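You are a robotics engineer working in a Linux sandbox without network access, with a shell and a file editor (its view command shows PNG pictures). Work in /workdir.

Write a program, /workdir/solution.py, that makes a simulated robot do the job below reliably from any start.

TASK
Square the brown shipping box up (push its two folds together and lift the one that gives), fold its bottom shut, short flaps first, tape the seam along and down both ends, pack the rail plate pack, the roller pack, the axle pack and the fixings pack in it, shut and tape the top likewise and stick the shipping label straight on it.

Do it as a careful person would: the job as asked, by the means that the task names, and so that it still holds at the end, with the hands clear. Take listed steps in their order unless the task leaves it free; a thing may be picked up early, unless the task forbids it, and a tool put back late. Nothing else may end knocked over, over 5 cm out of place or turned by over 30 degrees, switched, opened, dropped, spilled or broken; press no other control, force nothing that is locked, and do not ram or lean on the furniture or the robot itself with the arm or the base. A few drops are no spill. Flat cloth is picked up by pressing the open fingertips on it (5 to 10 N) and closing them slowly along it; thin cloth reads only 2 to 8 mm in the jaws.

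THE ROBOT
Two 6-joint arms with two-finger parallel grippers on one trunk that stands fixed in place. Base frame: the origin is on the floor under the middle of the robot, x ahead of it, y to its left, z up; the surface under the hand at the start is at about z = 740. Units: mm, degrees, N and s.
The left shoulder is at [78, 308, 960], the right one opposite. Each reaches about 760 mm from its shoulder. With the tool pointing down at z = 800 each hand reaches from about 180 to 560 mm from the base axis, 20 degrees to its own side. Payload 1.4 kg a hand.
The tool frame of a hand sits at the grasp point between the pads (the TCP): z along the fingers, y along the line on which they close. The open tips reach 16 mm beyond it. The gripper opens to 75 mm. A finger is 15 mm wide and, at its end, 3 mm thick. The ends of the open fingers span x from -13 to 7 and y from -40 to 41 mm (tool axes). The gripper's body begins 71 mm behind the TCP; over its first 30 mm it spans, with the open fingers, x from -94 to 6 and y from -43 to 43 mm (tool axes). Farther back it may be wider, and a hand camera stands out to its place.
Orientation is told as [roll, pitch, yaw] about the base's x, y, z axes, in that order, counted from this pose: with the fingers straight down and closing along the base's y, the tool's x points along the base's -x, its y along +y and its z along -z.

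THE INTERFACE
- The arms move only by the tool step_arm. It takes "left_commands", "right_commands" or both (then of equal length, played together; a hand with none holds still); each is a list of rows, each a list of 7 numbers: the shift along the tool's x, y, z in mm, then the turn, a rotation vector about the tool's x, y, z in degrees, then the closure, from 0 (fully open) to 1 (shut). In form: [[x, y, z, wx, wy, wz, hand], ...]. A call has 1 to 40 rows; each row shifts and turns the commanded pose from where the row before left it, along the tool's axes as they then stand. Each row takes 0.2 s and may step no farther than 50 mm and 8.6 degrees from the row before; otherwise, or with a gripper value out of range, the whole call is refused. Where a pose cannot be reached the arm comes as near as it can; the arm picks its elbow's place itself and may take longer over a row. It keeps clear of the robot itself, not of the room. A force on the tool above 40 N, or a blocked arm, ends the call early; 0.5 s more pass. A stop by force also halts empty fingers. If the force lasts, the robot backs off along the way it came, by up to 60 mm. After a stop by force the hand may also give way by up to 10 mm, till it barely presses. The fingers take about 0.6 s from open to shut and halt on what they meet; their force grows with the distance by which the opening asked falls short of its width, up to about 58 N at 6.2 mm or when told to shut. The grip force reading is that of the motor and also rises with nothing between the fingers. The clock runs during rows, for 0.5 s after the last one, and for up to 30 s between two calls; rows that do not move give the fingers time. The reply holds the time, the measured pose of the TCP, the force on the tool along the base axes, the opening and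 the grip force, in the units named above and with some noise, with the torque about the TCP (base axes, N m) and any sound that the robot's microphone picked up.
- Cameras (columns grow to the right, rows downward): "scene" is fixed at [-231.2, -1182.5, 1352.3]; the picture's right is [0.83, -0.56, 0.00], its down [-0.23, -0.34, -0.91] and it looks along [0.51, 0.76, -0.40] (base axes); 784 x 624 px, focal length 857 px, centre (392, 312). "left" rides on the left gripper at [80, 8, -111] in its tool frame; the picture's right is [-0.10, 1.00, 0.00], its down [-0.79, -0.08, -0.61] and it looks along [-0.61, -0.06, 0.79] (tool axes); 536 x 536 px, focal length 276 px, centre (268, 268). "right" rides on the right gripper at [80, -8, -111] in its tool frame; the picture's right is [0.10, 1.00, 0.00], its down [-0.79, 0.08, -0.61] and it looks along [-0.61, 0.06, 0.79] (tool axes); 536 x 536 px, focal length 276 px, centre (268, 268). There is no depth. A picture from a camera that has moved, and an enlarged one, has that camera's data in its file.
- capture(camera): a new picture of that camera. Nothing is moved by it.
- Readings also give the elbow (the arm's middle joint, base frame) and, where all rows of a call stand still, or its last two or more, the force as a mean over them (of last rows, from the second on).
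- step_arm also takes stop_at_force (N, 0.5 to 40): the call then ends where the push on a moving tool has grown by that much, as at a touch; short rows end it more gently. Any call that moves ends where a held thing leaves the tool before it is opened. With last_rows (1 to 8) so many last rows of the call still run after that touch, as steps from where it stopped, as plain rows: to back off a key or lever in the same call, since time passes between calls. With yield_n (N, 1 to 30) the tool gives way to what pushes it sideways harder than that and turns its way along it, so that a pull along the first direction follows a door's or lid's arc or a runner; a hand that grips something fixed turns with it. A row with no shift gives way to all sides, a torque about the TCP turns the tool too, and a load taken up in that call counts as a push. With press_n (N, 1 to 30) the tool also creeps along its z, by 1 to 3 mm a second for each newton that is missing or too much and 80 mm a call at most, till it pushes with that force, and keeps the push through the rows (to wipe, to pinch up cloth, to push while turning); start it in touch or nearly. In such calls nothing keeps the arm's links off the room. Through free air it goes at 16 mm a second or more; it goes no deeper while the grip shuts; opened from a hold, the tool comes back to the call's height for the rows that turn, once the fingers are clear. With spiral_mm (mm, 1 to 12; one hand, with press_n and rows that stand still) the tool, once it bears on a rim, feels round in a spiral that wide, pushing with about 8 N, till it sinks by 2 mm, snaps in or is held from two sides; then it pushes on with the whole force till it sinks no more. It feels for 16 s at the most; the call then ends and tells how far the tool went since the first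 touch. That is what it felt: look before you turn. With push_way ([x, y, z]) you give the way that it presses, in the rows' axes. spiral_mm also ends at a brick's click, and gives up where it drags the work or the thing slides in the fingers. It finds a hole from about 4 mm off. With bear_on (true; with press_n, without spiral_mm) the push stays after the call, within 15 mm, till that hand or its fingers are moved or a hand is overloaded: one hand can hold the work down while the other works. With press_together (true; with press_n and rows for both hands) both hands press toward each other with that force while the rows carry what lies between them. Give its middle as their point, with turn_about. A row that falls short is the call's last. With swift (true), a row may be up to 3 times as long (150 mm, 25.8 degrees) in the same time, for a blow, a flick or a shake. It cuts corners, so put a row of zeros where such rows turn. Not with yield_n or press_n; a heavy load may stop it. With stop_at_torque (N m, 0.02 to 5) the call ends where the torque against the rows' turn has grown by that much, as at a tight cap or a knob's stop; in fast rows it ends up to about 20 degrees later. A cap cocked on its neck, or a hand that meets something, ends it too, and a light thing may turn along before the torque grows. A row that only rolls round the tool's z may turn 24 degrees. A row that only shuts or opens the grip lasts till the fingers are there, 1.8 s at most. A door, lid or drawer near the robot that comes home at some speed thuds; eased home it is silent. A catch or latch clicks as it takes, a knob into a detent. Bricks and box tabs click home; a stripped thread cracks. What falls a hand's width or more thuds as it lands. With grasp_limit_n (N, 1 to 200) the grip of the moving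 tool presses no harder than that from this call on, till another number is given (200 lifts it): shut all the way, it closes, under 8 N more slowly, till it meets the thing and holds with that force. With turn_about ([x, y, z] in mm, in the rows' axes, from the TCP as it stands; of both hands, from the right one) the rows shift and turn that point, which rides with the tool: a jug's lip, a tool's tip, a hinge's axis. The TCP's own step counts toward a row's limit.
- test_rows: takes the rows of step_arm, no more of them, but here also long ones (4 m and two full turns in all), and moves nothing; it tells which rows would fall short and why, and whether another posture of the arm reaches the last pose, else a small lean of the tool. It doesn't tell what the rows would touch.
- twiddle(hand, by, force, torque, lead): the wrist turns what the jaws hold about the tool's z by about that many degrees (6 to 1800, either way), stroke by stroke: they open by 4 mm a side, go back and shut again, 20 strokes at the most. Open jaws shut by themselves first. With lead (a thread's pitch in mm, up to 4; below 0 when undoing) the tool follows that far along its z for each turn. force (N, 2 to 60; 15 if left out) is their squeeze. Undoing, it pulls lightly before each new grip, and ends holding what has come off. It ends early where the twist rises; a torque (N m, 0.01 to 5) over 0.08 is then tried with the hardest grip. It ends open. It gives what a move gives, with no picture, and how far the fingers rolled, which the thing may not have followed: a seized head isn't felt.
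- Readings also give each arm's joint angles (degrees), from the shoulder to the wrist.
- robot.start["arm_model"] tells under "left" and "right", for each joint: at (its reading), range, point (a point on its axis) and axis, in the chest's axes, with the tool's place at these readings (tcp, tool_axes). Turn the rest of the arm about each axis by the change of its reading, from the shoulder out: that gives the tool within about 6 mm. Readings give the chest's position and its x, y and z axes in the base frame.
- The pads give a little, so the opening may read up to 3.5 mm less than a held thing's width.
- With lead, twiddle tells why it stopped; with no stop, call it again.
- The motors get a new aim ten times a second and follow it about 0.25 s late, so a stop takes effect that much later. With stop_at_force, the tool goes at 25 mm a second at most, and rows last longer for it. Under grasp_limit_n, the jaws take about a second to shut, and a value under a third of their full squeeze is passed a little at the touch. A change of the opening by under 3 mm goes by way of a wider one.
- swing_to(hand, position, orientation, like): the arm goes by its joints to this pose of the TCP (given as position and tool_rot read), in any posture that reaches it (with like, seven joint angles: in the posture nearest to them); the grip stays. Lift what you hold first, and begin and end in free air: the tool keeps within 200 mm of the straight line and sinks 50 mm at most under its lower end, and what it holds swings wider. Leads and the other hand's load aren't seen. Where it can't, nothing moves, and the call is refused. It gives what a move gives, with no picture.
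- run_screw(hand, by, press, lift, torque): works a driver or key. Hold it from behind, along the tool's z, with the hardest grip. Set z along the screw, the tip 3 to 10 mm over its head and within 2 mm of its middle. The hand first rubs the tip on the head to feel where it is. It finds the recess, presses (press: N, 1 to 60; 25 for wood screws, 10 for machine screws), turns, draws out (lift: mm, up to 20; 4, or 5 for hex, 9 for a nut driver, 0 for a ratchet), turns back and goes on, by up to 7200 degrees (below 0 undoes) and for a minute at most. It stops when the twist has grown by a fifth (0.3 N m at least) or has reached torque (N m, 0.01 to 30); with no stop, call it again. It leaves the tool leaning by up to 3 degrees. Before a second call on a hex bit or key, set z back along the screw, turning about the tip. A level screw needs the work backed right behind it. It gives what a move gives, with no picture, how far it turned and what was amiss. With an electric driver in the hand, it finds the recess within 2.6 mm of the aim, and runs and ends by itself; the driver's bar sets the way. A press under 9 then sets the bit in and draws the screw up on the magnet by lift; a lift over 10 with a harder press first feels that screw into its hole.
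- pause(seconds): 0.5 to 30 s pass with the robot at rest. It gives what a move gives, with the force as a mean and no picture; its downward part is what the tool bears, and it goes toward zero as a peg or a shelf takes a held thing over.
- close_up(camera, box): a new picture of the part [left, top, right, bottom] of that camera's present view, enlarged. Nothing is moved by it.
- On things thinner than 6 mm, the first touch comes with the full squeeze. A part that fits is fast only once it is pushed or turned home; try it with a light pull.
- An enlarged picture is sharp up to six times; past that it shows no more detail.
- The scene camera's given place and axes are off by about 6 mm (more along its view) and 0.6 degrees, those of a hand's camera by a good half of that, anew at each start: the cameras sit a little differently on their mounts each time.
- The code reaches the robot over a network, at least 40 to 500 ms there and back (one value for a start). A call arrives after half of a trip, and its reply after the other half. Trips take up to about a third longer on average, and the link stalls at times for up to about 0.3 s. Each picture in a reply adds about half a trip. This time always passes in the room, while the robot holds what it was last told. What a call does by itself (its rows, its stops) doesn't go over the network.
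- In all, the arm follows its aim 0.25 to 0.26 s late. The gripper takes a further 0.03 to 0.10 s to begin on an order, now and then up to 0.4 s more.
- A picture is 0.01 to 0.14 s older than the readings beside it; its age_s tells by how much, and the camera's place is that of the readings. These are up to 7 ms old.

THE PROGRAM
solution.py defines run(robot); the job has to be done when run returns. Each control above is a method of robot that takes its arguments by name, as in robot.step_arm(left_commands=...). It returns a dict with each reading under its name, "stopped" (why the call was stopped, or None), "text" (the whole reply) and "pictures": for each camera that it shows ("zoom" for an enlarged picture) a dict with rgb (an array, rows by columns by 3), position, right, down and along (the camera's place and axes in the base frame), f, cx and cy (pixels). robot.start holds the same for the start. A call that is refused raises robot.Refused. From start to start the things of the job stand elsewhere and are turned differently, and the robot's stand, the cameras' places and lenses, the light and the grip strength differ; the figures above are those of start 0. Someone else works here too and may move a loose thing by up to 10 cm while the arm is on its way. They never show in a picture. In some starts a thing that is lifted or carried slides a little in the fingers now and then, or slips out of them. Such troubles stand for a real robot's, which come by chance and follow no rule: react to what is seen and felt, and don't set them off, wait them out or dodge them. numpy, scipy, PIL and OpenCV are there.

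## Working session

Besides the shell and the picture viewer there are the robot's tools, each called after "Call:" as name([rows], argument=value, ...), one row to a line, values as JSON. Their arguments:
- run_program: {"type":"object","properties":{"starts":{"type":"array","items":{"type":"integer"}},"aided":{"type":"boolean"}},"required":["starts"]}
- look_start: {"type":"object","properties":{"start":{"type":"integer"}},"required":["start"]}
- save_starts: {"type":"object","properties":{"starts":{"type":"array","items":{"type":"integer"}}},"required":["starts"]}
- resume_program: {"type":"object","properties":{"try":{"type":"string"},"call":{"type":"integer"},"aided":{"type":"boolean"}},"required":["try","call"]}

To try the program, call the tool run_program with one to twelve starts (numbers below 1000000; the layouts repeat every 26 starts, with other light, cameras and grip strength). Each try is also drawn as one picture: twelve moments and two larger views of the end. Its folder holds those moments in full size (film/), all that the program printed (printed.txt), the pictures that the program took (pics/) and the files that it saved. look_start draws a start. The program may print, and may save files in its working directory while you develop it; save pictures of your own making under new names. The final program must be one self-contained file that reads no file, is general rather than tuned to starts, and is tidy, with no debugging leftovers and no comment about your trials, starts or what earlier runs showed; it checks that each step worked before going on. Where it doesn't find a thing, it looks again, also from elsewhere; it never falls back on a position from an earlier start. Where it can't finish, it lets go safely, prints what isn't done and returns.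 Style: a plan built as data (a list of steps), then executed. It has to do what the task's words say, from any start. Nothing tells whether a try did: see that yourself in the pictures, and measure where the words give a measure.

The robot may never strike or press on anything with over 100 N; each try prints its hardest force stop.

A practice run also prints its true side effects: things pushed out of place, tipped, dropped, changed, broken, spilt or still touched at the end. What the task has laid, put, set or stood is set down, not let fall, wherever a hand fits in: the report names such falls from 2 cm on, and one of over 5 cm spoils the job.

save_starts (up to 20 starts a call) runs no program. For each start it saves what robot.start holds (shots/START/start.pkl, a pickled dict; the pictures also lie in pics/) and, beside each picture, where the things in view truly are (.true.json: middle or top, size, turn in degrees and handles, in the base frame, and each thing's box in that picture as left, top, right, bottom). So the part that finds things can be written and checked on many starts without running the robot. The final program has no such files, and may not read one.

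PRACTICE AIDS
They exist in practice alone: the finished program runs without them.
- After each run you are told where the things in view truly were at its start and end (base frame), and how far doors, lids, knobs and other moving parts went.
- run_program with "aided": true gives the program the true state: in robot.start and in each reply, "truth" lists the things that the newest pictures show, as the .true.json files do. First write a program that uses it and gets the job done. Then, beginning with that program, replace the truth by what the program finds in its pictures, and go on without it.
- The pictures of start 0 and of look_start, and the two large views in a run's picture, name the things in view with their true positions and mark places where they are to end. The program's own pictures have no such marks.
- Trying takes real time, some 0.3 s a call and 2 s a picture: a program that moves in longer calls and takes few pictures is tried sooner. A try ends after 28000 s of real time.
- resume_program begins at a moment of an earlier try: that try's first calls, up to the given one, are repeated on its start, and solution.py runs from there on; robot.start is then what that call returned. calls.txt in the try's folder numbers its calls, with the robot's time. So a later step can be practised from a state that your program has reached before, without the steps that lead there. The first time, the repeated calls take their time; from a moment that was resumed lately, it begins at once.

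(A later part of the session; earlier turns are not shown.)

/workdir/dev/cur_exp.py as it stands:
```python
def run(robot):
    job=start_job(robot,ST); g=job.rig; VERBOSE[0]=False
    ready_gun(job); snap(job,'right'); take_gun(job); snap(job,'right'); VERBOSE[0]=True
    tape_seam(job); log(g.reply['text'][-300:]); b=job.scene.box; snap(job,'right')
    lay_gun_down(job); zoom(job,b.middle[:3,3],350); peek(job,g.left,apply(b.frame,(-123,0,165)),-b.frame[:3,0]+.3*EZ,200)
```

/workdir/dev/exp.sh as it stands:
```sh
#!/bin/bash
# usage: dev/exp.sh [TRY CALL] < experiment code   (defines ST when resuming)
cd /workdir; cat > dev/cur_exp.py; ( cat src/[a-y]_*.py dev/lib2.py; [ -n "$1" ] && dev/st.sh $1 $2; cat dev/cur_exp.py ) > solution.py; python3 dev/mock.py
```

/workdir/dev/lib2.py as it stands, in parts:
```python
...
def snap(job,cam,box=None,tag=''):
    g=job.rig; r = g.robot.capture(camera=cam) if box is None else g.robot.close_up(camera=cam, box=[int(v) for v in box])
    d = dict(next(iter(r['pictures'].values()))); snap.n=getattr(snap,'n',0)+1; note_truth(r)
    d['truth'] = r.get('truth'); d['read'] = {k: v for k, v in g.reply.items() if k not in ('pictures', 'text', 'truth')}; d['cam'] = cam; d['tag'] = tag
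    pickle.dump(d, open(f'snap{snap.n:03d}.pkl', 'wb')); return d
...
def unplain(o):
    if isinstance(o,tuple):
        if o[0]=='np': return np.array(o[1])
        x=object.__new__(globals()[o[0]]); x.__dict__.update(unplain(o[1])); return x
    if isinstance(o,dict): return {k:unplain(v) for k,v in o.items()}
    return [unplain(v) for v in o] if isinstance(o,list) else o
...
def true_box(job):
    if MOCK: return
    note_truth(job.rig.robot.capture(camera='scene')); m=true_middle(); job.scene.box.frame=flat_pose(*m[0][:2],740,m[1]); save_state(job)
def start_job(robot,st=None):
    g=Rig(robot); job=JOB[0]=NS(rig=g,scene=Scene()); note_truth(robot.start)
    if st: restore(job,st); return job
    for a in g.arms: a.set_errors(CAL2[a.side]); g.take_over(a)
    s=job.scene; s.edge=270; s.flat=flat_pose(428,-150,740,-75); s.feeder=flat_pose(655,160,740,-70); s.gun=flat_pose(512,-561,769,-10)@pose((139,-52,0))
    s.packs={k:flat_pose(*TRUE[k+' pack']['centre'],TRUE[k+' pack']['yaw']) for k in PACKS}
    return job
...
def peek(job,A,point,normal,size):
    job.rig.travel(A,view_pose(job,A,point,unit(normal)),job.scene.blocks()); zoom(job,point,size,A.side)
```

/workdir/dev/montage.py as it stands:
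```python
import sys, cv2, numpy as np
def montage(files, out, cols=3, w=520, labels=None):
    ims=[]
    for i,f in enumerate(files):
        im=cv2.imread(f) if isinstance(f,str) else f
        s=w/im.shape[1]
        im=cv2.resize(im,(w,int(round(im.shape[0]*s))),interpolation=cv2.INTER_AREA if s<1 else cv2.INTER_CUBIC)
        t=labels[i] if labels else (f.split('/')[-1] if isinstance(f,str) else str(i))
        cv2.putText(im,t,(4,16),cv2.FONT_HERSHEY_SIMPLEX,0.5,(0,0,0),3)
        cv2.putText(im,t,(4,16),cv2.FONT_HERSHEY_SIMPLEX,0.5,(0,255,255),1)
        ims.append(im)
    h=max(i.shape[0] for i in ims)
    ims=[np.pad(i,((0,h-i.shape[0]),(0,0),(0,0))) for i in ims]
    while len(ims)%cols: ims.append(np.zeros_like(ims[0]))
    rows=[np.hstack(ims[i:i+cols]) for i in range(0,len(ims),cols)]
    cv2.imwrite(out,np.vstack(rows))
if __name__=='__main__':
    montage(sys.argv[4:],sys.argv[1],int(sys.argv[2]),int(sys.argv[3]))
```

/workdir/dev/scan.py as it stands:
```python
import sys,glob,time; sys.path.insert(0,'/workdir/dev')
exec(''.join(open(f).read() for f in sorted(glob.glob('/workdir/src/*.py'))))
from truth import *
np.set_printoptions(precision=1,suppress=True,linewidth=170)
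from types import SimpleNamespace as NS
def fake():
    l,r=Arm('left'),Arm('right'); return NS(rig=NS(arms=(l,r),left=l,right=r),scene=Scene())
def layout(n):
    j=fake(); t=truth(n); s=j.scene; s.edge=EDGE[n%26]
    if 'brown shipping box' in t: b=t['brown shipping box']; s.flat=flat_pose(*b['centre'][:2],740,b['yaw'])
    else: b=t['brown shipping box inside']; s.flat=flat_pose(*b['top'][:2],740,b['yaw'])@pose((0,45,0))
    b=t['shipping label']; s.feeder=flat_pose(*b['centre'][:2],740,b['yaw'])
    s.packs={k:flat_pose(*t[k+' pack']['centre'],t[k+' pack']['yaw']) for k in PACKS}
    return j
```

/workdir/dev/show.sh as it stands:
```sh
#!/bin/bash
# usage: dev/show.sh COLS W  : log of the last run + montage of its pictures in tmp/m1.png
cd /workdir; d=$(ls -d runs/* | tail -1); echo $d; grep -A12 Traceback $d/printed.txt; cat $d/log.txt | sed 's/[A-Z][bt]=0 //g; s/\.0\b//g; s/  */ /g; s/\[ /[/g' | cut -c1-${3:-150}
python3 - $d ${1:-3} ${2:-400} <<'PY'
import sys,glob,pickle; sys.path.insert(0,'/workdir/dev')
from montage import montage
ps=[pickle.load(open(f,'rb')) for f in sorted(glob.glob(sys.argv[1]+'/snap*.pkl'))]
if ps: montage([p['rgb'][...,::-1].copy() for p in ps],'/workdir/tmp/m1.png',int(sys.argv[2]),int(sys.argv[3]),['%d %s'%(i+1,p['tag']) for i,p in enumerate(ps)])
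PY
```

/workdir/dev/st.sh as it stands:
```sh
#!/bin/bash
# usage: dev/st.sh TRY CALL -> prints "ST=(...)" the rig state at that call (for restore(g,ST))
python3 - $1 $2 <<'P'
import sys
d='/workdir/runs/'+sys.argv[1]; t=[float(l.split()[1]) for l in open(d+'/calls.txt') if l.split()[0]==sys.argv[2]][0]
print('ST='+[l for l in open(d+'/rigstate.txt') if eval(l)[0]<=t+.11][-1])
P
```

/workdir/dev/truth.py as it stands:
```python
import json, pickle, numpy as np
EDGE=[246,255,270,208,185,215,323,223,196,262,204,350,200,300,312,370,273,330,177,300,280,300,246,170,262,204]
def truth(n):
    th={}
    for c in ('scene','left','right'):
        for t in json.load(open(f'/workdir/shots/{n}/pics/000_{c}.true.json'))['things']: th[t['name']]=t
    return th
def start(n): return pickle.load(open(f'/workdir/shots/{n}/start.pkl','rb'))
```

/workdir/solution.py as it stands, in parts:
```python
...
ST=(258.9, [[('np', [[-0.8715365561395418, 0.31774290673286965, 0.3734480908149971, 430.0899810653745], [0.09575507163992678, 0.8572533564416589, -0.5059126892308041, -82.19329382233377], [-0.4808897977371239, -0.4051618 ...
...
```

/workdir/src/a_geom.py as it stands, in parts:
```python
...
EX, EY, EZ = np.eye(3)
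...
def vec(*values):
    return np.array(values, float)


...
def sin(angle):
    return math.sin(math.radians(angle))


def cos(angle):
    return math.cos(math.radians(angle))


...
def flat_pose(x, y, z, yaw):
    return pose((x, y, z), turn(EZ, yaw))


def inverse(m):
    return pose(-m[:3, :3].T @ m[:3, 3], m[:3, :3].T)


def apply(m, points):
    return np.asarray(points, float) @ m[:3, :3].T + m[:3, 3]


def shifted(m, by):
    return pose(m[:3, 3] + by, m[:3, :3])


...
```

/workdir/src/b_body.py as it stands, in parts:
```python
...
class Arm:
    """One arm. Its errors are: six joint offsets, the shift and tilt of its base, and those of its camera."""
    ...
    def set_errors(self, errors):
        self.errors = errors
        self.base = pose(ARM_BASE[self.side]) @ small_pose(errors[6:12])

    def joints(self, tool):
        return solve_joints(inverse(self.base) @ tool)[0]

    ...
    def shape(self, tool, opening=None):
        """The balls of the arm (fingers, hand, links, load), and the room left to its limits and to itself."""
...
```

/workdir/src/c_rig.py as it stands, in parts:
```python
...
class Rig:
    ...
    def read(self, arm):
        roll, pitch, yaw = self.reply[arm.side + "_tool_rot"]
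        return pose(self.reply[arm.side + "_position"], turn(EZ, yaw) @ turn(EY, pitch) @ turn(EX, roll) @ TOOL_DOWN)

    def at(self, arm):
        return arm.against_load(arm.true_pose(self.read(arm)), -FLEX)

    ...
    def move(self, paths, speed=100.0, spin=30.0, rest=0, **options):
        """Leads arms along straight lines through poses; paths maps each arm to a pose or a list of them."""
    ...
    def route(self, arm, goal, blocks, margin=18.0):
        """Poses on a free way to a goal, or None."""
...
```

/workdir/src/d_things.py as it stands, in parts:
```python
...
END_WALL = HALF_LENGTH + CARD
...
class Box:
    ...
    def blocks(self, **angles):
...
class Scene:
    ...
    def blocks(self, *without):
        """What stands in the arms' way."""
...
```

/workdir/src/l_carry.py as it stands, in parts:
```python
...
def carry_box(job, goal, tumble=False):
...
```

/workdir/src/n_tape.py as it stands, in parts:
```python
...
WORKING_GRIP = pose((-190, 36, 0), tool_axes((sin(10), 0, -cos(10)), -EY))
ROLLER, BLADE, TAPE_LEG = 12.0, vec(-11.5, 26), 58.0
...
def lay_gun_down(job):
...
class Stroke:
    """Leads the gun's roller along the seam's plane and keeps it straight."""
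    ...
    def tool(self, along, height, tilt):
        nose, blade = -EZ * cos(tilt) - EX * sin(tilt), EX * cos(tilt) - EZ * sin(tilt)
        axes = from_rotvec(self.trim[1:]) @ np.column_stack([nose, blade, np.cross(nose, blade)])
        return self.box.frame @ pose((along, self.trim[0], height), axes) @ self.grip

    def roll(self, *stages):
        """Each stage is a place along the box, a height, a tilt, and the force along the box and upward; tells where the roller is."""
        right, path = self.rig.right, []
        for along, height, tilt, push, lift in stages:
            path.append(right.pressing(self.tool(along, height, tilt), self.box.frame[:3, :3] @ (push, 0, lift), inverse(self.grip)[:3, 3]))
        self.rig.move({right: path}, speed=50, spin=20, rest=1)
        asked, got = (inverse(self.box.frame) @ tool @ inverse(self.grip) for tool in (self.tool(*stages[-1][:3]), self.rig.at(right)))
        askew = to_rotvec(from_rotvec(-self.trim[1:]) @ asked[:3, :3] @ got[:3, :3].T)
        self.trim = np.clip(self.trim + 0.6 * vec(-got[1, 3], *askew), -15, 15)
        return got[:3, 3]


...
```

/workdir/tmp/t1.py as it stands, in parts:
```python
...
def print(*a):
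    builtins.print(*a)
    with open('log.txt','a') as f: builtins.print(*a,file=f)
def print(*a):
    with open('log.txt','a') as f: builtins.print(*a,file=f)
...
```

Call:
resume_program(try="046_start2", call=82, aided=true)

```text
start 2: the program ran to its end; ended at 390 s after 60 calls; force stops 0; side effects: none; picture: runs/048_start2/film.png
truly, at the start (base frame, mm): brown shipping box middle [428.0, -150.0, 742.0], turned -75.0 degrees; rail plate pack middle [421.0, 72.0, 754.0], turned 174.0 degrees; brown shipping box inside top [385.0, -162.0, 828.0], turned -75.0 degrees; roller pack middle [397.0, 161.0, 755.0], turned 19.0 degrees; axle pack middle [502.0, 164.0, 751.0], turned 88.0 degrees; fixings pack middle [419.0, 299.0, 757.0], turned 63.0 degrees; shipping label middle [655.0, 160.0, 815.0], turned -70.0 degrees; brown shipping box left bottom flap middle [332.0, -140.0, 749.0], turned to 0.0 degrees (shut 90.0, open 0.0); brown shipping box front bottom flap middle [338.0, -175.0, 742.0], turned to 0.0 degrees (shut 90.0, open 0.0); brown shipping box left wall middle [419.0, -116.0, 749.0], turned to 2.0 degrees (shut 90.0, open 0.0); brown shipping box left top flap middle [506.0, -93.0, 749.0], turned to 0.0 degrees (shut 90.0, open 0.0); brown shipping box front top flap middle [519.0, -126.0, 742.0], turned to 0.0 degrees (shut 90.0, open 0.0); brown shipping box back bottom flap middle [382.0, -339.0, 752.0], turned to 0.0 degrees (shut 90.0, open 0.0); brown shipping box back wall middle [473.0, -314.0, 752.0], turned to 178.0 degrees (shut 90.0, open 0.0); brown shipping box right bottom flap middle [395.0, -372.0, 745.0], turned to -0.0 degrees (shut 90.0, open 0.0); brown shipping box right wall middle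 [482.0, -348.0, 745.0], turned to 2.0 degrees (shut 90.0, open 0.0)
truly, at the end (base frame, mm): brown shipping box middle [320.0, -197.0, 876.0], turned -52.0 degrees; rail plate pack middle [318.0, 286.0, 754.0], turned 90.0 degrees; brown shipping box inside top [388.0, -144.0, 921.0], turned -52.0 degrees; axle pack middle [502.0, 164.0, 751.0], turned 88.0 degrees; shipping label middle [655.0, 160.0, 815.0], turned -70.0 degrees; red tape gun middle [457.0, -488.0, 769.0], turned 40.0 degrees; brown shipping box left wall middle [315.0, -50.0, 876.0], turned to 87.7 degrees (shut 90.0, open 0.0); brown shipping box left bottom flap middle [340.0, -85.0, 921.0], turned to 92.9 degrees (shut 90.0, open 0.0); brown shipping box left top flap middle [315.0, -50.0, 787.0], turned to -0.0 degrees (shut 90.0, open 0.0); brown shipping box front bottom flap middle [354.0, -170.0, 927.0], turned to 90.3 degrees (shut 90.0, open 0.0); brown shipping box back bottom flap middle [426.0, -122.0, 927.0], turned to 90.3 degrees (shut 90.0, open 0.0); brown shipping box back wall middle [460.0, -95.0, 876.0], turned to 92.3 degrees (shut 90.0, open 0.0); brown shipping box right wall middle [465.0, -242.0, 876.0], turned to 87.7 degrees (shut 90.0, open 0.0); brown shipping box right top flap middle [465.0, -242.0, 787.0], turned to 0.0 degrees (shut 90.0, open 0.0); brown shipping box back top flap middle [459.0, -96.0, 783.0], turned to 1.3 degrees (shut 90.0, open 0.0); brown shipping box front top flap middle [320.0, -197.0, 783.0], turned to 1.1 degrees (shut 90.0, open 0.0)
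truly, parts that move: brown shipping box left bottom flap turns from 90 (shut) to 0 (open) degrees: 0 at the start, 0 to 92.9 on the way, 92.9 at the end; brown shipping box front bottom flap turns from 90 (shut) to 0 (open) degrees: 0 at the start, 0 to 90.4 on the way, 90.3 at the end; brown shipping box left wall turns from 90 (shut) to 0 (open) degrees: 2 at the start, 2 to 87.8 on the way, 87.7 at the end; brown shipping box left top flap turns from 90 (shut) to 0 (open) degrees: 0 at the start, 0 to 0 on the way, -0 at the end; brown shipping box front top flap turns from 90 (shut) to 0 (open) degrees: 0 at the start, -3.9 to 1.1 on the way, 1.1 at the end; brown shipping box back bottom flap turns from 90 (shut) to 0 (open) degrees: 0 at the start, 0 to 90.4 on the way, 90.3 at the end; brown shipping box back wall turns from 90 (shut) to 0 (open) degrees: 178 at the start, 92.2 to 178 on the way, 92.3 at the end; brown shipping box right bottom flap turns from 90 (shut) to 0 (open) degrees: -0 at the start, -0 to 93.5 on the way, 93.4 at the end
```

```bash
cd /workdir; dev/show.sh 3 400 140 | grep -v best
```

```text
runs/048_start2
290(76) settle L -60,2,267 F6,0,2 | W87 b92/93/53/53 t0/0/2/0 391,-147,876,-52
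291(77) hold_seam L -60,1,234 F6,0,2 
293(80) hold_seam L -68,-1,189 F0,-1,12 | b92/93/90/90 t0/0/1/0 391,-146,876,-52
306(99) roll R 153,0,130 F1,0,-3 
306(101) roll R 148,-1,130 F1,0,-4 
308(105) roll R 132,-1,133 F6,0,-3 
310(108) roll R 131,-2,154 F5,0,-5 | 390,-146,876,-52 heard: rip
311(110) roll R 131,-1,178 F5,0,-5 heard: rip
312(112) roll R 131,-1,190 F5,0,-4 | 390,-146,877,-52
313(114) roll R 123,2,205 F7,3,-1 | 390,-146,876,-52 heard: rip
316(118) roll R 108,3,204 F0,1,4 heard: rip
317(120) roll R 96,5,204 F0,-1,3 
319(123) roll R 69,4,204 F1,1,3 heard: rip
320(125) roll R 38,1,204 F2,1,3 heard: rip
322(128) tape_seam L -67,-1,218 F-2,0,-1 
332(142) tape_seam L -44,69,190 F1,1,12 
334(146) roll R -2,-2,202 F1,0,3 heard: rip
337(150) roll R -36,-6,202 F1,1,4 heard: rip, rip
339(153) roll R -67,-5,202 F1,0,3 heard: rip
342(157) roll R -95,-6,200 F1,0,2 heard: rip, rip
344(160) roll R -128,10,201 F0,-1,-2 heard: rip
344(161) tape_seam L -45,69,190 F1,0,11 
346(164) roll R -84,-25,200 F0,0,-3 heard: snap
347(166) roll R -66,-13,198 F-1,1,3 
349(168) roll R -54,-4,195 F-1,0,8 heard: rip
350(171) roll R -45,16,199 F1,-1,7 
352(172) roll R -52,29,201 F0,-1,5 
353(174) roll R -61,30,202 F1,-1,4 
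354(176) roll R -67,40,202 F0,-1,5 
357(179) roll R -177,-4,138 F0,0,-4 heard: snap
359(182) tape_seam R -178,-9,223 F1,-1,-4 L -42,68,214 F-1,-2,-1 | t0/0/1/1
-9.7, 0, 110.1, 13.7, 133, -24.4]
right_elbow: [55.2, -324, 1220]
left joints allow a turn about the tool's z of: [220, -20]
right joints allow a turn about the tool's z of: [140, -90]
chest position: [-0, -0.1, 960]
chest axes: [[1, 0, 0], [0, 1, 0], [0, 0, 1]]
377(204) lay_gun_d R 362,-21,35 F0,0,-4 
378(205) lay_gun_d R 331,-211,16 F1,0,2 
379(206) jaws R 330,-211,14 F1,0,0 
381(208) lay_gun_d R 327,-227,97 F-2,0,-1 
```

View /workdir/tmp/m1.png

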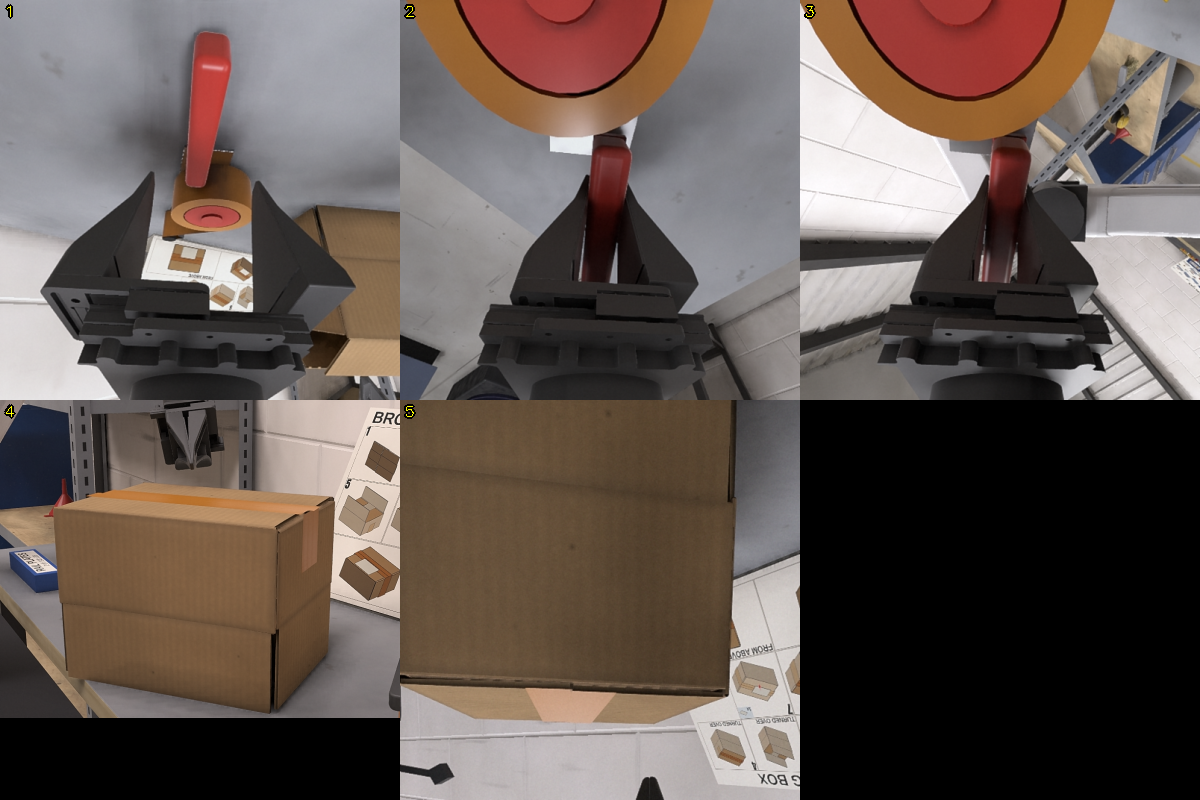

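```bash
cd /workdir; awk '$2>280 && $2<346' runs/048_start2/calls.txt | awk '{printf "%s:%s ", $1, $2}'
```

```text
91:280.8 92:282.6 93:284.5 94:286.5 95:286.5 96:289.3 97:290.2 98:291.2 99:293.4 100:302.0 101:303.9 102:305.5 103:306.4 104:308.4 105:309.8 106:311.1 107:312.3 108:313.3 109:315.8 110:317.2 111:318.6 112:320.1 113:321.9 114:329.7 115:331.9 116:334.2 117:336.8 118:339.4 119:341.7 120:343.7 121:344.4 
```

```bash
cd /workdir; python3 - <<'E'
p='/workdir/src/n_tape.py'; s=open(p).read()
s=s.replace("self.trim = np.clip(self.trim + 0.6 * vec(-got[1, 3], *askew), -15, 15)","self.trim = np.clip(self.trim * (0.6, 0.85, 0.85, 0.85) + 0.6 * vec(-got[1, 3], *askew), -10, 10)")
open(p,'w').write(s)
E
dev/exp.sh 048_start2 119 <<'E'
def run(robot):
    job=start_job(robot,ST); rig=g=job.rig; box=b=job.scene.box; left,right=g.arms
    stroke = Stroke(job, WORKING_GRIP); stroke.trim[0]=5
    wall, top, low = END_WALL + ROLLER, box.top + ROLLER, box.top - TAPE_LEG
    def cutting(angle): return -END_WALL - max(ROLLER, BLADE @ (-sin(angle), cos(angle))), low, angle
    stroke.roll((-128, top, -54, 0, -6))
    for along in (-138,-146,-154,-162):
        if stroke.roll((along, top-6, -54, 0, -3))[2] < top-10: break
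    for height in (top - 22, top - 45, low, low-10):
        stroke.roll((-wall, height, -54, 5, 0))
    for angle in (-45, -38, -31, -24,-17):
        stroke.roll((*cutting(angle), 5, -2))
        if 'snap' in g.reply['text']: break
    stroke.roll((*cutting(angle), 0, 0), (-wall - 40, low, angle, 0, 0))
    rig.move({right: stroke.tool(-wall - 40, top + 20, -40), left: [g.at(left),shifted(g.at(left),25*EZ)]}); VERBOSE[0]=False
    lay_gun_down(job); peek(job,g.left,apply(b.frame,(-123,0,165)),-b.frame[:3,0]+.3*EZ,200); true_box(job)
E
```

```text
reach ok
```

Call:
resume_program(try="048_start2", call=119, aided=true)

```text
start 2: the program crashed; ended at 375 s after 17 calls; force stops 0; side effects: none; picture: runs/049_start2/film.png
truly, at the start (base frame, mm): brown shipping box middle [428.0, -150.0, 742.0], turned -75.0 degrees; rail plate pack middle [421.0, 72.0, 754.0], turned 174.0 degrees; brown shipping box inside top [385.0, -162.0, 828.0], turned -75.0 degrees; roller pack middle [397.0, 161.0, 755.0], turned 19.0 degrees; axle pack middle [502.0, 164.0, 751.0], turned 88.0 degrees; fixings pack middle [419.0, 299.0, 757.0], turned 63.0 degrees; shipping label middle [655.0, 160.0, 815.0], turned -70.0 degrees; brown shipping box left bottom flap middle [332.0, -140.0, 749.0], turned to 0.0 degrees (shut 90.0, open 0.0); brown shipping box front bottom flap middle [338.0, -175.0, 742.0], turned to 0.0 degrees (shut 90.0, open 0.0); brown shipping box left wall middle [419.0, -116.0, 749.0], turned to 2.0 degrees (shut 90.0, open 0.0); brown shipping box left top flap middle [506.0, -93.0, 749.0], turned to 0.0 degrees (shut 90.0, open 0.0); brown shipping box front top flap middle [519.0, -126.0, 742.0], turned to 0.0 degrees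 (shut 90.0, open 0.0); brown shipping box back bottom flap middle [382.0, -339.0, 752.0], turned to 0.0 degrees (shut 90.0, open 0.0); brown shipping box back wall middle [473.0, -314.0, 752.0], turned to 178.0 degrees (shut 90.0, open 0.0); brown shipping box right bottom flap middle [395.0, -372.0, 745.0], turned to -0.0 degrees (shut 90.0, open 0.0); brown shipping box right wall middle [482.0, -348.0, 745.0], turned to 2.0 degrees (shut 90.0, open 0.0)
truly, at the end (base frame, mm): brown shipping box middle [332.0, -205.0, 876.0], turned -48.0 degrees; rail plate pack middle [318.0, 286.0, 754.0], turned 90.0 degrees; brown shipping box inside top [397.0, -147.0, 921.0], turned -48.0 degrees; brown shipping box back bottom flap middle [434.0, -123.0, 927.0], turned to 90.3 degrees (shut 90.0, open 0.0); brown shipping box left bottom flap middle [346.0, -92.0, 921.0], turned to 92.8 degrees (shut 90.0, open 0.0); brown shipping box back wall middle [466.0, -94.0, 876.0], turned to 92.2 degrees (shut 90.0, open 0.0); brown shipping box front bottom flap middle [365.0, -176.0, 927.0], turned to 90.3 degrees (shut 90.0, open 0.0); brown shipping box left wall middle [318.0, -58.0, 876.0], turned to 87.8 degrees (shut 90.0, open 0.0); brown shipping box right bottom flap middle [453.0, -207.0, 921.0], turned to 93.4 degrees (shut 90.0, open 0.0); brown shipping box back top flap middle [466.0, -95.0, 783.0], turned to 1.1 degrees (shut 90.0, open 0.0); brown shipping box left top flap middle [318.0, -58.0, 787.0], turned to -0.0 degrees (shut 90.0, open 0.0); brown shipping box right wall middle [480.0, -241.0, 876.0], turned to 87.8 degrees (shut 90.0, open 0.0); brown shipping box front top flap middle [333.0, -204.0, 783.0], turned to 0.9 degrees (shut 90.0, open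 0.0); brown shipping box right top flap middle [480.0, -241.0, 787.0], turned to 0.0 degrees (shut 90.0, open 0.0); red tape gun middle [477.0, -388.0, 789.0], turned 22.0 degrees; leaflet middle [785.0, -156.0, 873.0], turned -77.0 degrees
truly, parts that move: brown shipping box left bottom flap turns from 90 (shut) to 0 (open) degrees: 0 at the start, 0 to 92.9 on the way, 92.8 at the end; brown shipping box front bottom flap turns from 90 (shut) to 0 (open) degrees: 0 at the start, 0 to 90.4 on the way, 90.3 at the end; brown shipping box left wall turns from 90 (shut) to 0 (open) degrees: 2 at the start, 2 to 87.8 on the way, 87.8 at the end; brown shipping box left top flap turns from 90 (shut) to 0 (open) degrees: 0 at the start, 0 to 0 on the way, -0 at the end; brown shipping box front top flap turns from 90 (shut) to 0 (open) degrees: 0 at the start, 0 to 0.9 on the way, 0.9 at the end; brown shipping box back bottom flap turns from 90 (shut) to 0 (open) degrees: 0 at the start, 0 to 90.4 on the way, 90.3 at the end; brown shipping box back wall turns from 90 (shut) to 0 (open) degrees: 178 at the start, 92.2 to 178 on the way, 92.2 at the end; brown shipping box right bottom flap turns from 90 (shut) to 0 (open) degrees: -0 at the start, -0 to 93.5 on the way, 93.4 at the end
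Traceback (most recent call last):
  File "solution.py", line 1130, in run
    lay_gun_down(job); peek(job,g.left,apply(b.frame,(-123,0,165)),-b.frame[:3,0]+.3*EZ,200); true_box(job)
    ~~~~~~~~~~~~^^^^^
  File "solution.py", line 906, in lay_gun_down
    rig.travel(right, shifted(tool, 90 * EZ), scene.blocks("gun"))
    ~~~~~~~~~~^^^^^^^^^^^^^^^^^^^^^^^^^^^^^^^^^^^^^^^^^^^^^^^^^^^^
  File "solution.py", line 491, in travel
    self.move({arm: way}, speed=speed, spin=40, rest=1)
    ~~~~~~~~~^^^^^^^^^^^^^^^^^^^^^^^^^^^^^^^^^^^^^^^^^^
  File "solution.py", line 1069, in _logged
    try: _move(g,paths,*a,**k)
         ~~~~~^^^^^^^^^^^^^^^^
  File "solution.py", line 416, in move
    raise Trouble(self.reply["stopped"] or "a pose was out of reach")
<run_path>.Trouble: stopped in row 11 (right hand): the held thing left the tool; the commanded pose is now the measured one
```

```bash
cd /workdir; dev/show.sh 1 400 140 | grep -v best; tail -1 runs/049_start2/calls.txt
```

```text
runs/049_start2
Traceback (most recent call last):
  File "solution.py", line 1130, in run
    lay_gun_down(job); peek(job,g.left,apply(b.frame,(-123,0,165)),-b.frame[:3,0]+.3*EZ,200); true_box(job)
    ~~~~~~~~~~~~^^^^^
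  File "solution.py", line 906, in lay_gun_down
    rig.travel(right, shifted(tool, 90 * EZ), scene.blocks("gun"))
    ~~~~~~~~~~^^^^^^^^^^^^^^^^^^^^^^^^^^^^^^^^^^^^^^^^^^^^^^^^^^^^
  File "solution.py", line 491, in travel
    self.move({arm: way}, speed=speed, spin=40, rest=1)
344(101) roll R -116,-3,199 F2,-1,0 | W87 b92/93/90/90 t0/?/1/? 390,-146,876,-52 heard: rip
346(102) roll R -140,7,192 F1,0,-3 
347(103) roll R -152,1,181 F0,0,-4 
348(106) roll R -129,-3,183 F-5,0,-3 | 399,-149,876,-48 heard: rip
350(108) roll R -129,0,162 F-5,0,-3 heard: rip
351(110) roll R -129,1,137 F-4,0,-3 heard: rip
352(111) roll R -130,0,127 F-5,0,-2 
354(114) roll R -128,-3,124 F-5,0,-4 
355(116) roll R -128,-1,130 F-5,0,-1 | 399,-150,876,-48
357(117) roll R -131,5,138 F-7,1,-1 
358(119) roll R -134,8,144 F-8,0,-1 
359(122) roll R -136,10,149 F-5,-1,0 
362(126) roll R -176,-5,133 F0,-1,-4 
364(129) run R -176,1,222 F1,-1,-5 L -39,70,213 F-2,0,-1 heard: snap
136 375.3 s step_arm
```

View /workdir/tmp/m1.png

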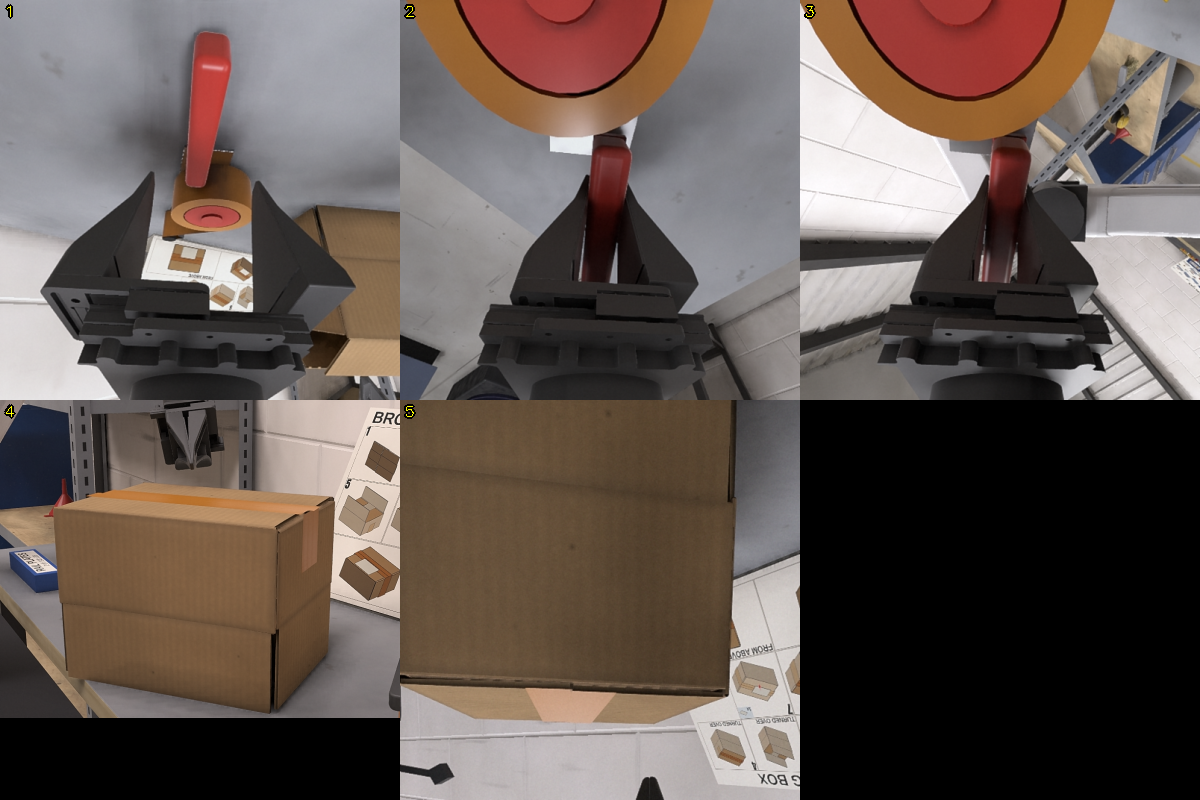

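```bash
cd /workdir; ls runs/049_start2/film; python3 dev/montage.py tmp/m1.png 3 400 $(ls runs/049_start2/film/* | tail -6); tail -12 runs/049_start2/calls.txt | awk '{printf "%s:%s ", $1, $2}'
```

```text
00_259s.png
01_273s.png
02_273s.png
03_289s.png
04_305s.png
05_305s.png
06_322s.png
07_322s.png
08_339s.png
09_358s.png
10_358s.png
11_375s.png
125:349.8 126:351.2 127:352.3 128:353.9 129:355.2 130:356.6 131:358.0 132:359.3 133:361.9 134:364.1 135:372.7 136:375.3 
```

View /workdir/tmp/m1.png

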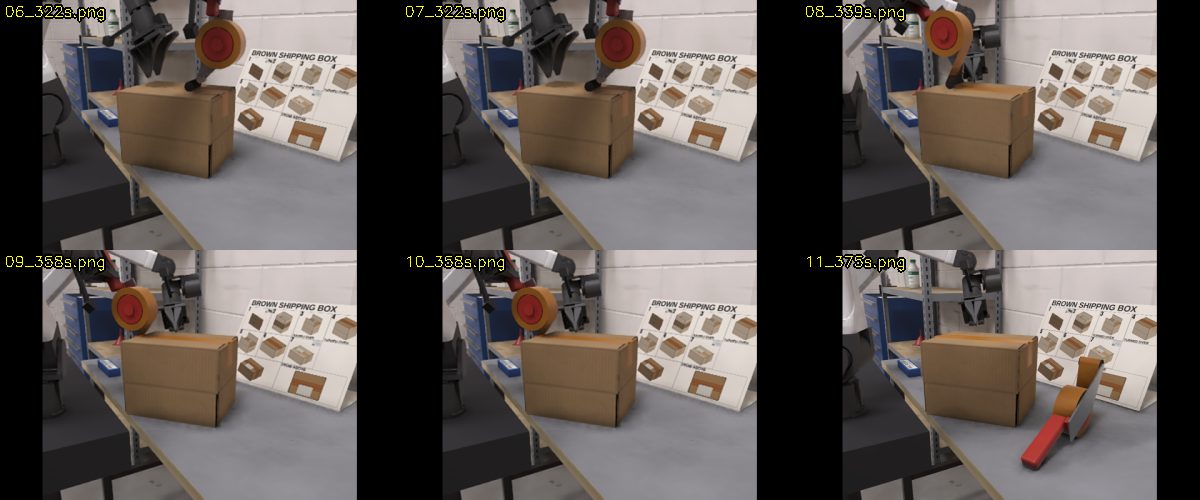

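```bash
cd /workdir; cat > tmp/r1.py <<'E'
exec(open('/workdir/dev/scan.py').read()); exec(open('/workdir/dev/lib2.py').read())
for l in open('/workdir/runs/049_start2/rigstate.txt').readlines()[-3:]+open('/workdir/runs/048_start2/rigstate.txt').readlines()[8:16]:
    st=eval(l); c,a,s,o,ld,e=unplain(st[1])[1]; A=Arm('right'); A.set_errors(e); A.load=ld; ld.balls=ld.balls.reshape(-1,4); print(st[0],A.joints(a),a[:3,3],o,round(A.shape(a)[1]))
st=eval(open('/workdir/runs/049_start2/rigstate.txt').readlines()[-2]); sc=unplain(st[2])
g=object.__new__(Rig); g.left,g.right=g.arms=Arm('left'),Arm('right'); g.aim={}
for A,(c,a,s,o,l,e) in zip(g.arms,unplain(st[1])): g.aim[A]=a; A.opening=o; A.load=l; A.set_errors(e); l.balls=l.balls.reshape(-1,4)
g.at=lambda A:g.aim[A]
t=time.time(); w=g.route(g.right,shifted(sc.gun@WORKING_GRIP,90*EZ),sc.blocks('gun')); print(len(w),time.time()-t)
for T in w[::6]: print(g.right.joints(T),T[:3,3],(T@inverse(WORKING_GRIP))[:3,3])
E
python3 tmp/r1.py
```

```text
361.9 [ 64.9 -20.2 136.4 -12.2 -28.2  -9.1] [ 271.4    3.3 1064.4] 21.7 39
364.1 [ 82.6  -7.1 115.2  -3.7 -50.1 -29.2] [ 225.3   66.1 1130.6] 21.7 37
375.3 [-25.2   3.4  82.9   4.5 -12.1  41.2] [ 500.5 -527.9 1270. ] 21.7 46
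284.5 [-40.1  49.9  86.7  41.9   9.6 100. ] [ 425. -535.  769.] 70 19
286.5 [-40.   39.8  77.6  61.1   9.6 100.1] [ 425. -535.  879.] 21.7 19
289.3 [-40.   39.8  77.6  61.1   9.6 100.1] [ 425. -535.  879.] 21.7 19
290.2 [-40.   39.8  77.6  61.1   9.6 100.1] [ 425. -535.  879.] 21.7 19
291.2 [-40.   39.8  77.6  61.1   9.6 100.1] [ 425. -535.  879.] 21.7 19
293.4 [-40.   39.8  77.6  61.1   9.6 100.1] [ 425. -535.  879.] 21.7 19
303.9 [-20.6  18.9  97.9  -6.9  58.9  -7. ] [ 544.3 -343.2 1062.8] 21.7 30
305.5 [-18.4  14.1 106.9 -12.2  56.7  -5.6] [ 525.8 -319.5 1052.8] 21.7 32
71 0.07493710517883301
[ 80.4  -8.  113.2  -0.6 -50.1 -27.4] [ 238.1   55.6 1141.3] [287.4 -19.1 969.9]
[ 67.1 -13.1 101.3  17.7 -50.4 -16.4] [ 298.6  -26.9 1204.1] [ 316.3  -82.7 1019.8]
[ 53.7 -18.3  89.3  36.1 -50.7  -5.4] [ 320.6 -133.2 1259.8] [ 320.  -159.2 1068.2]
[ 40.  -14.7  88.6  30.6 -44.2   1.6] [ 375.3 -165.1 1256.5] [ 375.6 -157.  1063.3]
[ 26.3 -11.2  88.   25.1 -37.7   8.6] [ 426.5 -214.6 1254.8] [ 438.4 -175.3 1065.8]
[ 12.7  -7.7  87.3  19.6 -31.2  15.7] [ 468.5 -281.5 1254.4] [ 500.6 -217.1 1074.9]
[ -1.   -4.1  86.6  14.  -24.7  22.7] [ 495.6 -363.4 1254.9] [ 553.5 -282.2 1089.3]
[-14.7  -0.6  85.9   8.5 -18.2  29.7] [ 502.8 -456.3 1256. ] [ 589.  -367.3 1107.6]
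[-25.7   5.6  83.9  11.9 -11.3  41.2] [ 502.7 -531.3 1212. ] [ 598.7 -420.6 1085.7]
[-31.3  16.9  79.   32.8  -4.   61.4] [ 496.2 -549.6 1086.2] [ 589.1 -396.4 1013.4]
[-36.9  28.2  74.1  53.7   3.4  81.7] [ 458.1 -551.   986.4] [ 586.7 -407.4  971.2]
[-41.3  38.3  72.   68.4   9.6  98.8] [ 418.4 -542.   914. ] [ 587.1 -447.5  914. ]
```

```bash
cd /workdir
dev/exp.sh 049_start2 126 <<'E'
def run(robot):
    job=start_job(robot,ST); rig=g=job.rig; box=b=job.scene.box; left,right=g.arms
    stroke = Stroke(job, WORKING_GRIP)
    wall, top, low = 129, box.top + ROLLER, box.top - TAPE_LEG
    for st in ((-wall-4,low-5,-54),(-wall-8,low-15,-45),(-wall-12,low-25,-35),(-wall-16,low-28,-25),(-wall-22,low-28,-15),(-wall-35,low-28,-15),(-wall-50,low-28,-15),(-wall-65,low-28,-15),(-wall-80,low-28,-15)):
        stroke.roll((*st, 0, 0))
        if 'snap' in g.reply['text']: break
    rig.move({right: [stroke.tool(-wall - 45, low, -40),stroke.tool(-wall - 45, top + 20, -40)], left: [g.at(left),shifted(g.at(left),25*EZ)]}); VERBOSE[0]=False
    lay_gun_down(job); true_box(job); peek(job,g.left,apply(b.frame,(-123,0,165)),-b.frame[:3,0]+.3*EZ,200); VERBOSE[0]=True
    P=flat_pose(380,-40,740,-92)
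    carry_box(job,P); true_box(job); carry_box(job,P,True); true_box(job); carry_box(job,flat_pose(370,-10,740,-88),True); true_box(job); snap(job,'scene')
E
```

```text
  best left 30 50,15,0
  best right 28 61,44
  best left 29 53,13,4
  best right 23 37,15
  best left 29 53,13,4
  best right 10 42,20
```

Call:
resume_program(try="049_start2", call=126, aided=true)

```text
start 2: the program ran to its end; ended at 469 s after 45 calls; force stops 0; side effects: none; picture: runs/050_start2/film.png
truly, at the start (base frame, mm): brown shipping box middle [428.0, -150.0, 742.0], turned -75.0 degrees; rail plate pack middle [421.0, 72.0, 754.0], turned 174.0 degrees; brown shipping box inside top [385.0, -162.0, 828.0], turned -75.0 degrees; roller pack middle [397.0, 161.0, 755.0], turned 19.0 degrees; axle pack middle [502.0, 164.0, 751.0], turned 88.0 degrees; fixings pack middle [419.0, 299.0, 757.0], turned 63.0 degrees; shipping label middle [655.0, 160.0, 815.0], turned -70.0 degrees; brown shipping box left bottom flap middle [332.0, -140.0, 749.0], turned to 0.0 degrees (shut 90.0, open 0.0); brown shipping box front bottom flap middle [338.0, -175.0, 742.0], turned to 0.0 degrees (shut 90.0, open 0.0); brown shipping box left wall middle [419.0, -116.0, 749.0], turned to 2.0 degrees (shut 90.0, open 0.0); brown shipping box left top flap middle [506.0, -93.0, 749.0], turned to 0.0 degrees (shut 90.0, open 0.0); brown shipping box front top flap middle [519.0, -126.0, 742.0], turned to 0.0 degrees (shut 90.0, open 0.0); brown shipping box back bottom flap middle [382.0, -339.0, 752.0], turned to 0.0 degrees (shut 90.0, open 0.0); brown shipping box back wall middle [473.0, -314.0, 752.0], turned to 178.0 degrees (shut 90.0, open 0.0); brown shipping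 box right bottom flap middle [395.0, -372.0, 745.0], turned to -0.0 degrees (shut 90.0, open 0.0); brown shipping box right wall middle [482.0, -348.0, 745.0], turned to 2.0 degrees (shut 90.0, open 0.0)
truly, at the end (base frame, mm): brown shipping box middle [457.0, -7.0, 792.0], turned -90.0 degrees; rail plate pack middle [318.0, 286.0, 754.0], turned 90.0 degrees; roller pack middle [500.0, 298.0, 755.0], turned 1.0 degrees; axle pack middle [502.0, 164.0, 751.0], turned 88.0 degrees; shipping label middle [655.0, 160.0, 815.0], turned -70.0 degrees; brown shipping box left wall middle [370.0, 111.0, 792.0], turned to 87.8 degrees (shut 90.0, open 0.0); brown shipping box right wall middle [371.0, -133.0, 792.0], turned to 87.8 degrees (shut 90.0, open 0.0); brown shipping box left top flap middle [370.0, 111.0, 882.0], turned to -0.0 degrees (shut 90.0, open 0.0); brown shipping box right top flap middle [371.0, -133.0, 882.0], turned to 0.0 degrees (shut 90.0, open 0.0); brown shipping box left bottom flap middle [372.0, 68.0, 746.0], turned to 89.9 degrees (shut 90.0, open 0.0); brown shipping box front bottom flap middle [414.0, -8.0, 742.0], turned to 90.2 degrees (shut 90.0, open 0.0); brown shipping box back bottom flap middle [327.0, -14.0, 742.0], turned to 90.1 degrees (shut 90.0, open 0.0); brown shipping box back wall middle [284.0, -15.0, 792.0], turned to 92.2 degrees (shut 90.0, open 0.0); brown shipping box back top flap middle [285.0, -15.0, 886.0], turned to 1.2 degrees (shut 90.0, open 0.0); brown shipping box front top flap middle [457.0, -7.0, 886.0], turned to 0.1 degrees (shut 90.0, open 0.0); red tape gun middle [461.0, -485.0, 769.0], turned 40.0 degrees
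truly, parts that move: brown shipping box left bottom flap turns from 90 (shut) to 0 (open) degrees: 0 at the start, 0 to 92.8 on the way, 89.9 at the end; brown shipping box front bottom flap turns from 90 (shut) to 0 (open) degrees: 0 at the start, 0 to 90.3 on the way, 90.2 at the end; brown shipping box left wall turns from 90 (shut) to 0 (open) degrees: 2 at the start, 2 to 87.8 on the way, 87.8 at the end; brown shipping box left top flap turns from 90 (shut) to 0 (open) degrees: 0 at the start, 0 to 0 on the way, -0 at the end; brown shipping box front top flap turns from 90 (shut) to 0 (open) degrees: 0 at the start, 0 to 0.8 on the way, 0.1 at the end; brown shipping box back bottom flap turns from 90 (shut) to 0 (open) degrees: 0 at the start, 0 to 90.4 on the way, 90.1 at the end; brown shipping box back wall turns from 90 (shut) to 0 (open) degrees: 178 at the start, 92.2 to 178 on the way, 92.2 at the end; brown shipping box right bottom flap turns from 90 (shut) to 0 (open) degrees: -0 at the start, -0 to 93.4 on the way, 91.8 at the end
```

```bash
cd /workdir; rm tmp/m1.png; dev/show.sh 2 400 140 | grep -v best; tail -1 runs/050_start2/calls.txt
```

```text
runs/050_start2
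354(19) roll R -136,3,124 F0,0,-4 | W87 b92/93/90/90 t0/?/1/0 400,-149,876,-48
355(21) roll R -140,4,118 F0,0,-4 
356(22) roll R -147,5,110 F-1,0,-4 
358(24) roll R -161,12,117 F-3,0,-3 
359(26) roll R -173,16,126 F-2,-1,-2 
360(27) roll R -178,7,118 F-1,-1,-3 
362(29) roll R -184,0,111 F0,0,-3 
363(30) roll R -194,-2,106 F2,-1,-5 
364(31) roll R -210,1,105 F1,0,-3 heard: snap
366(34) run R -176,2,219 F1,-1,-5 L -40,70,212 F0,-1,-1 | 399,-149,876,-48
418(78) carry_box L -123,0,139 F-8,0,-1 R 132,0,132 F6,0,0 | t0/0/1/0 402,-146,876,-46
421(81) carry_box L -186,142,154 F-7,1,-1 R 0,-28,157 F6,-3,0 | 388,-39,888,-89
422(83) carry_box L -181,146,138 F-6,5,2 R 0,-29,134 F5,-5,0 | 390,-40,876,-90
424(85) carry_box L -213,173,135 F-1,-1,0 R 30,-59,131 F1,2,-1 
432(93) carry_box L -123,0,139 F-7,-1,0 R 129,3,135 F7,0,0 | 390,-42,876,-90
438(99) carry_box L -123,-5,189 F-7,1,-1 R 128,-16,183 F6,-3,0 | b91/91/90/90 376,-41,918,-91
441(102) carry_box L -123,-1,100 F-10,-2,5 R 128,-15,92 F8,-2,5 | 377,-41,828,-92
442(103) carry_box L -164,-4,86 F0,-2,0 R 169,-16,83 F0,-1,0 | 376,-42,828,-92
458(115) carry_box L -122,2,89 F-7,1,0 R 131,1,79 F9,0,3 | 378,-43,828,-92
464(123) carry_box L -154,-12,186 F-8,-2,-2 R 98,-6,184 F7,-4,-1 | b89/91/90/90 370,-10,917,-89
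467(126) carry_box L -155,-8,64 F-12,-2,6 R 97,-5,58 F9,-2,5 | 370,-10,792,-90
469(128) carry_box L -193,-19,52 F0,-1,0 R 139,4,48 F-2,-3,1 | 370,-11,792,-90
171 469.4 s capture
```

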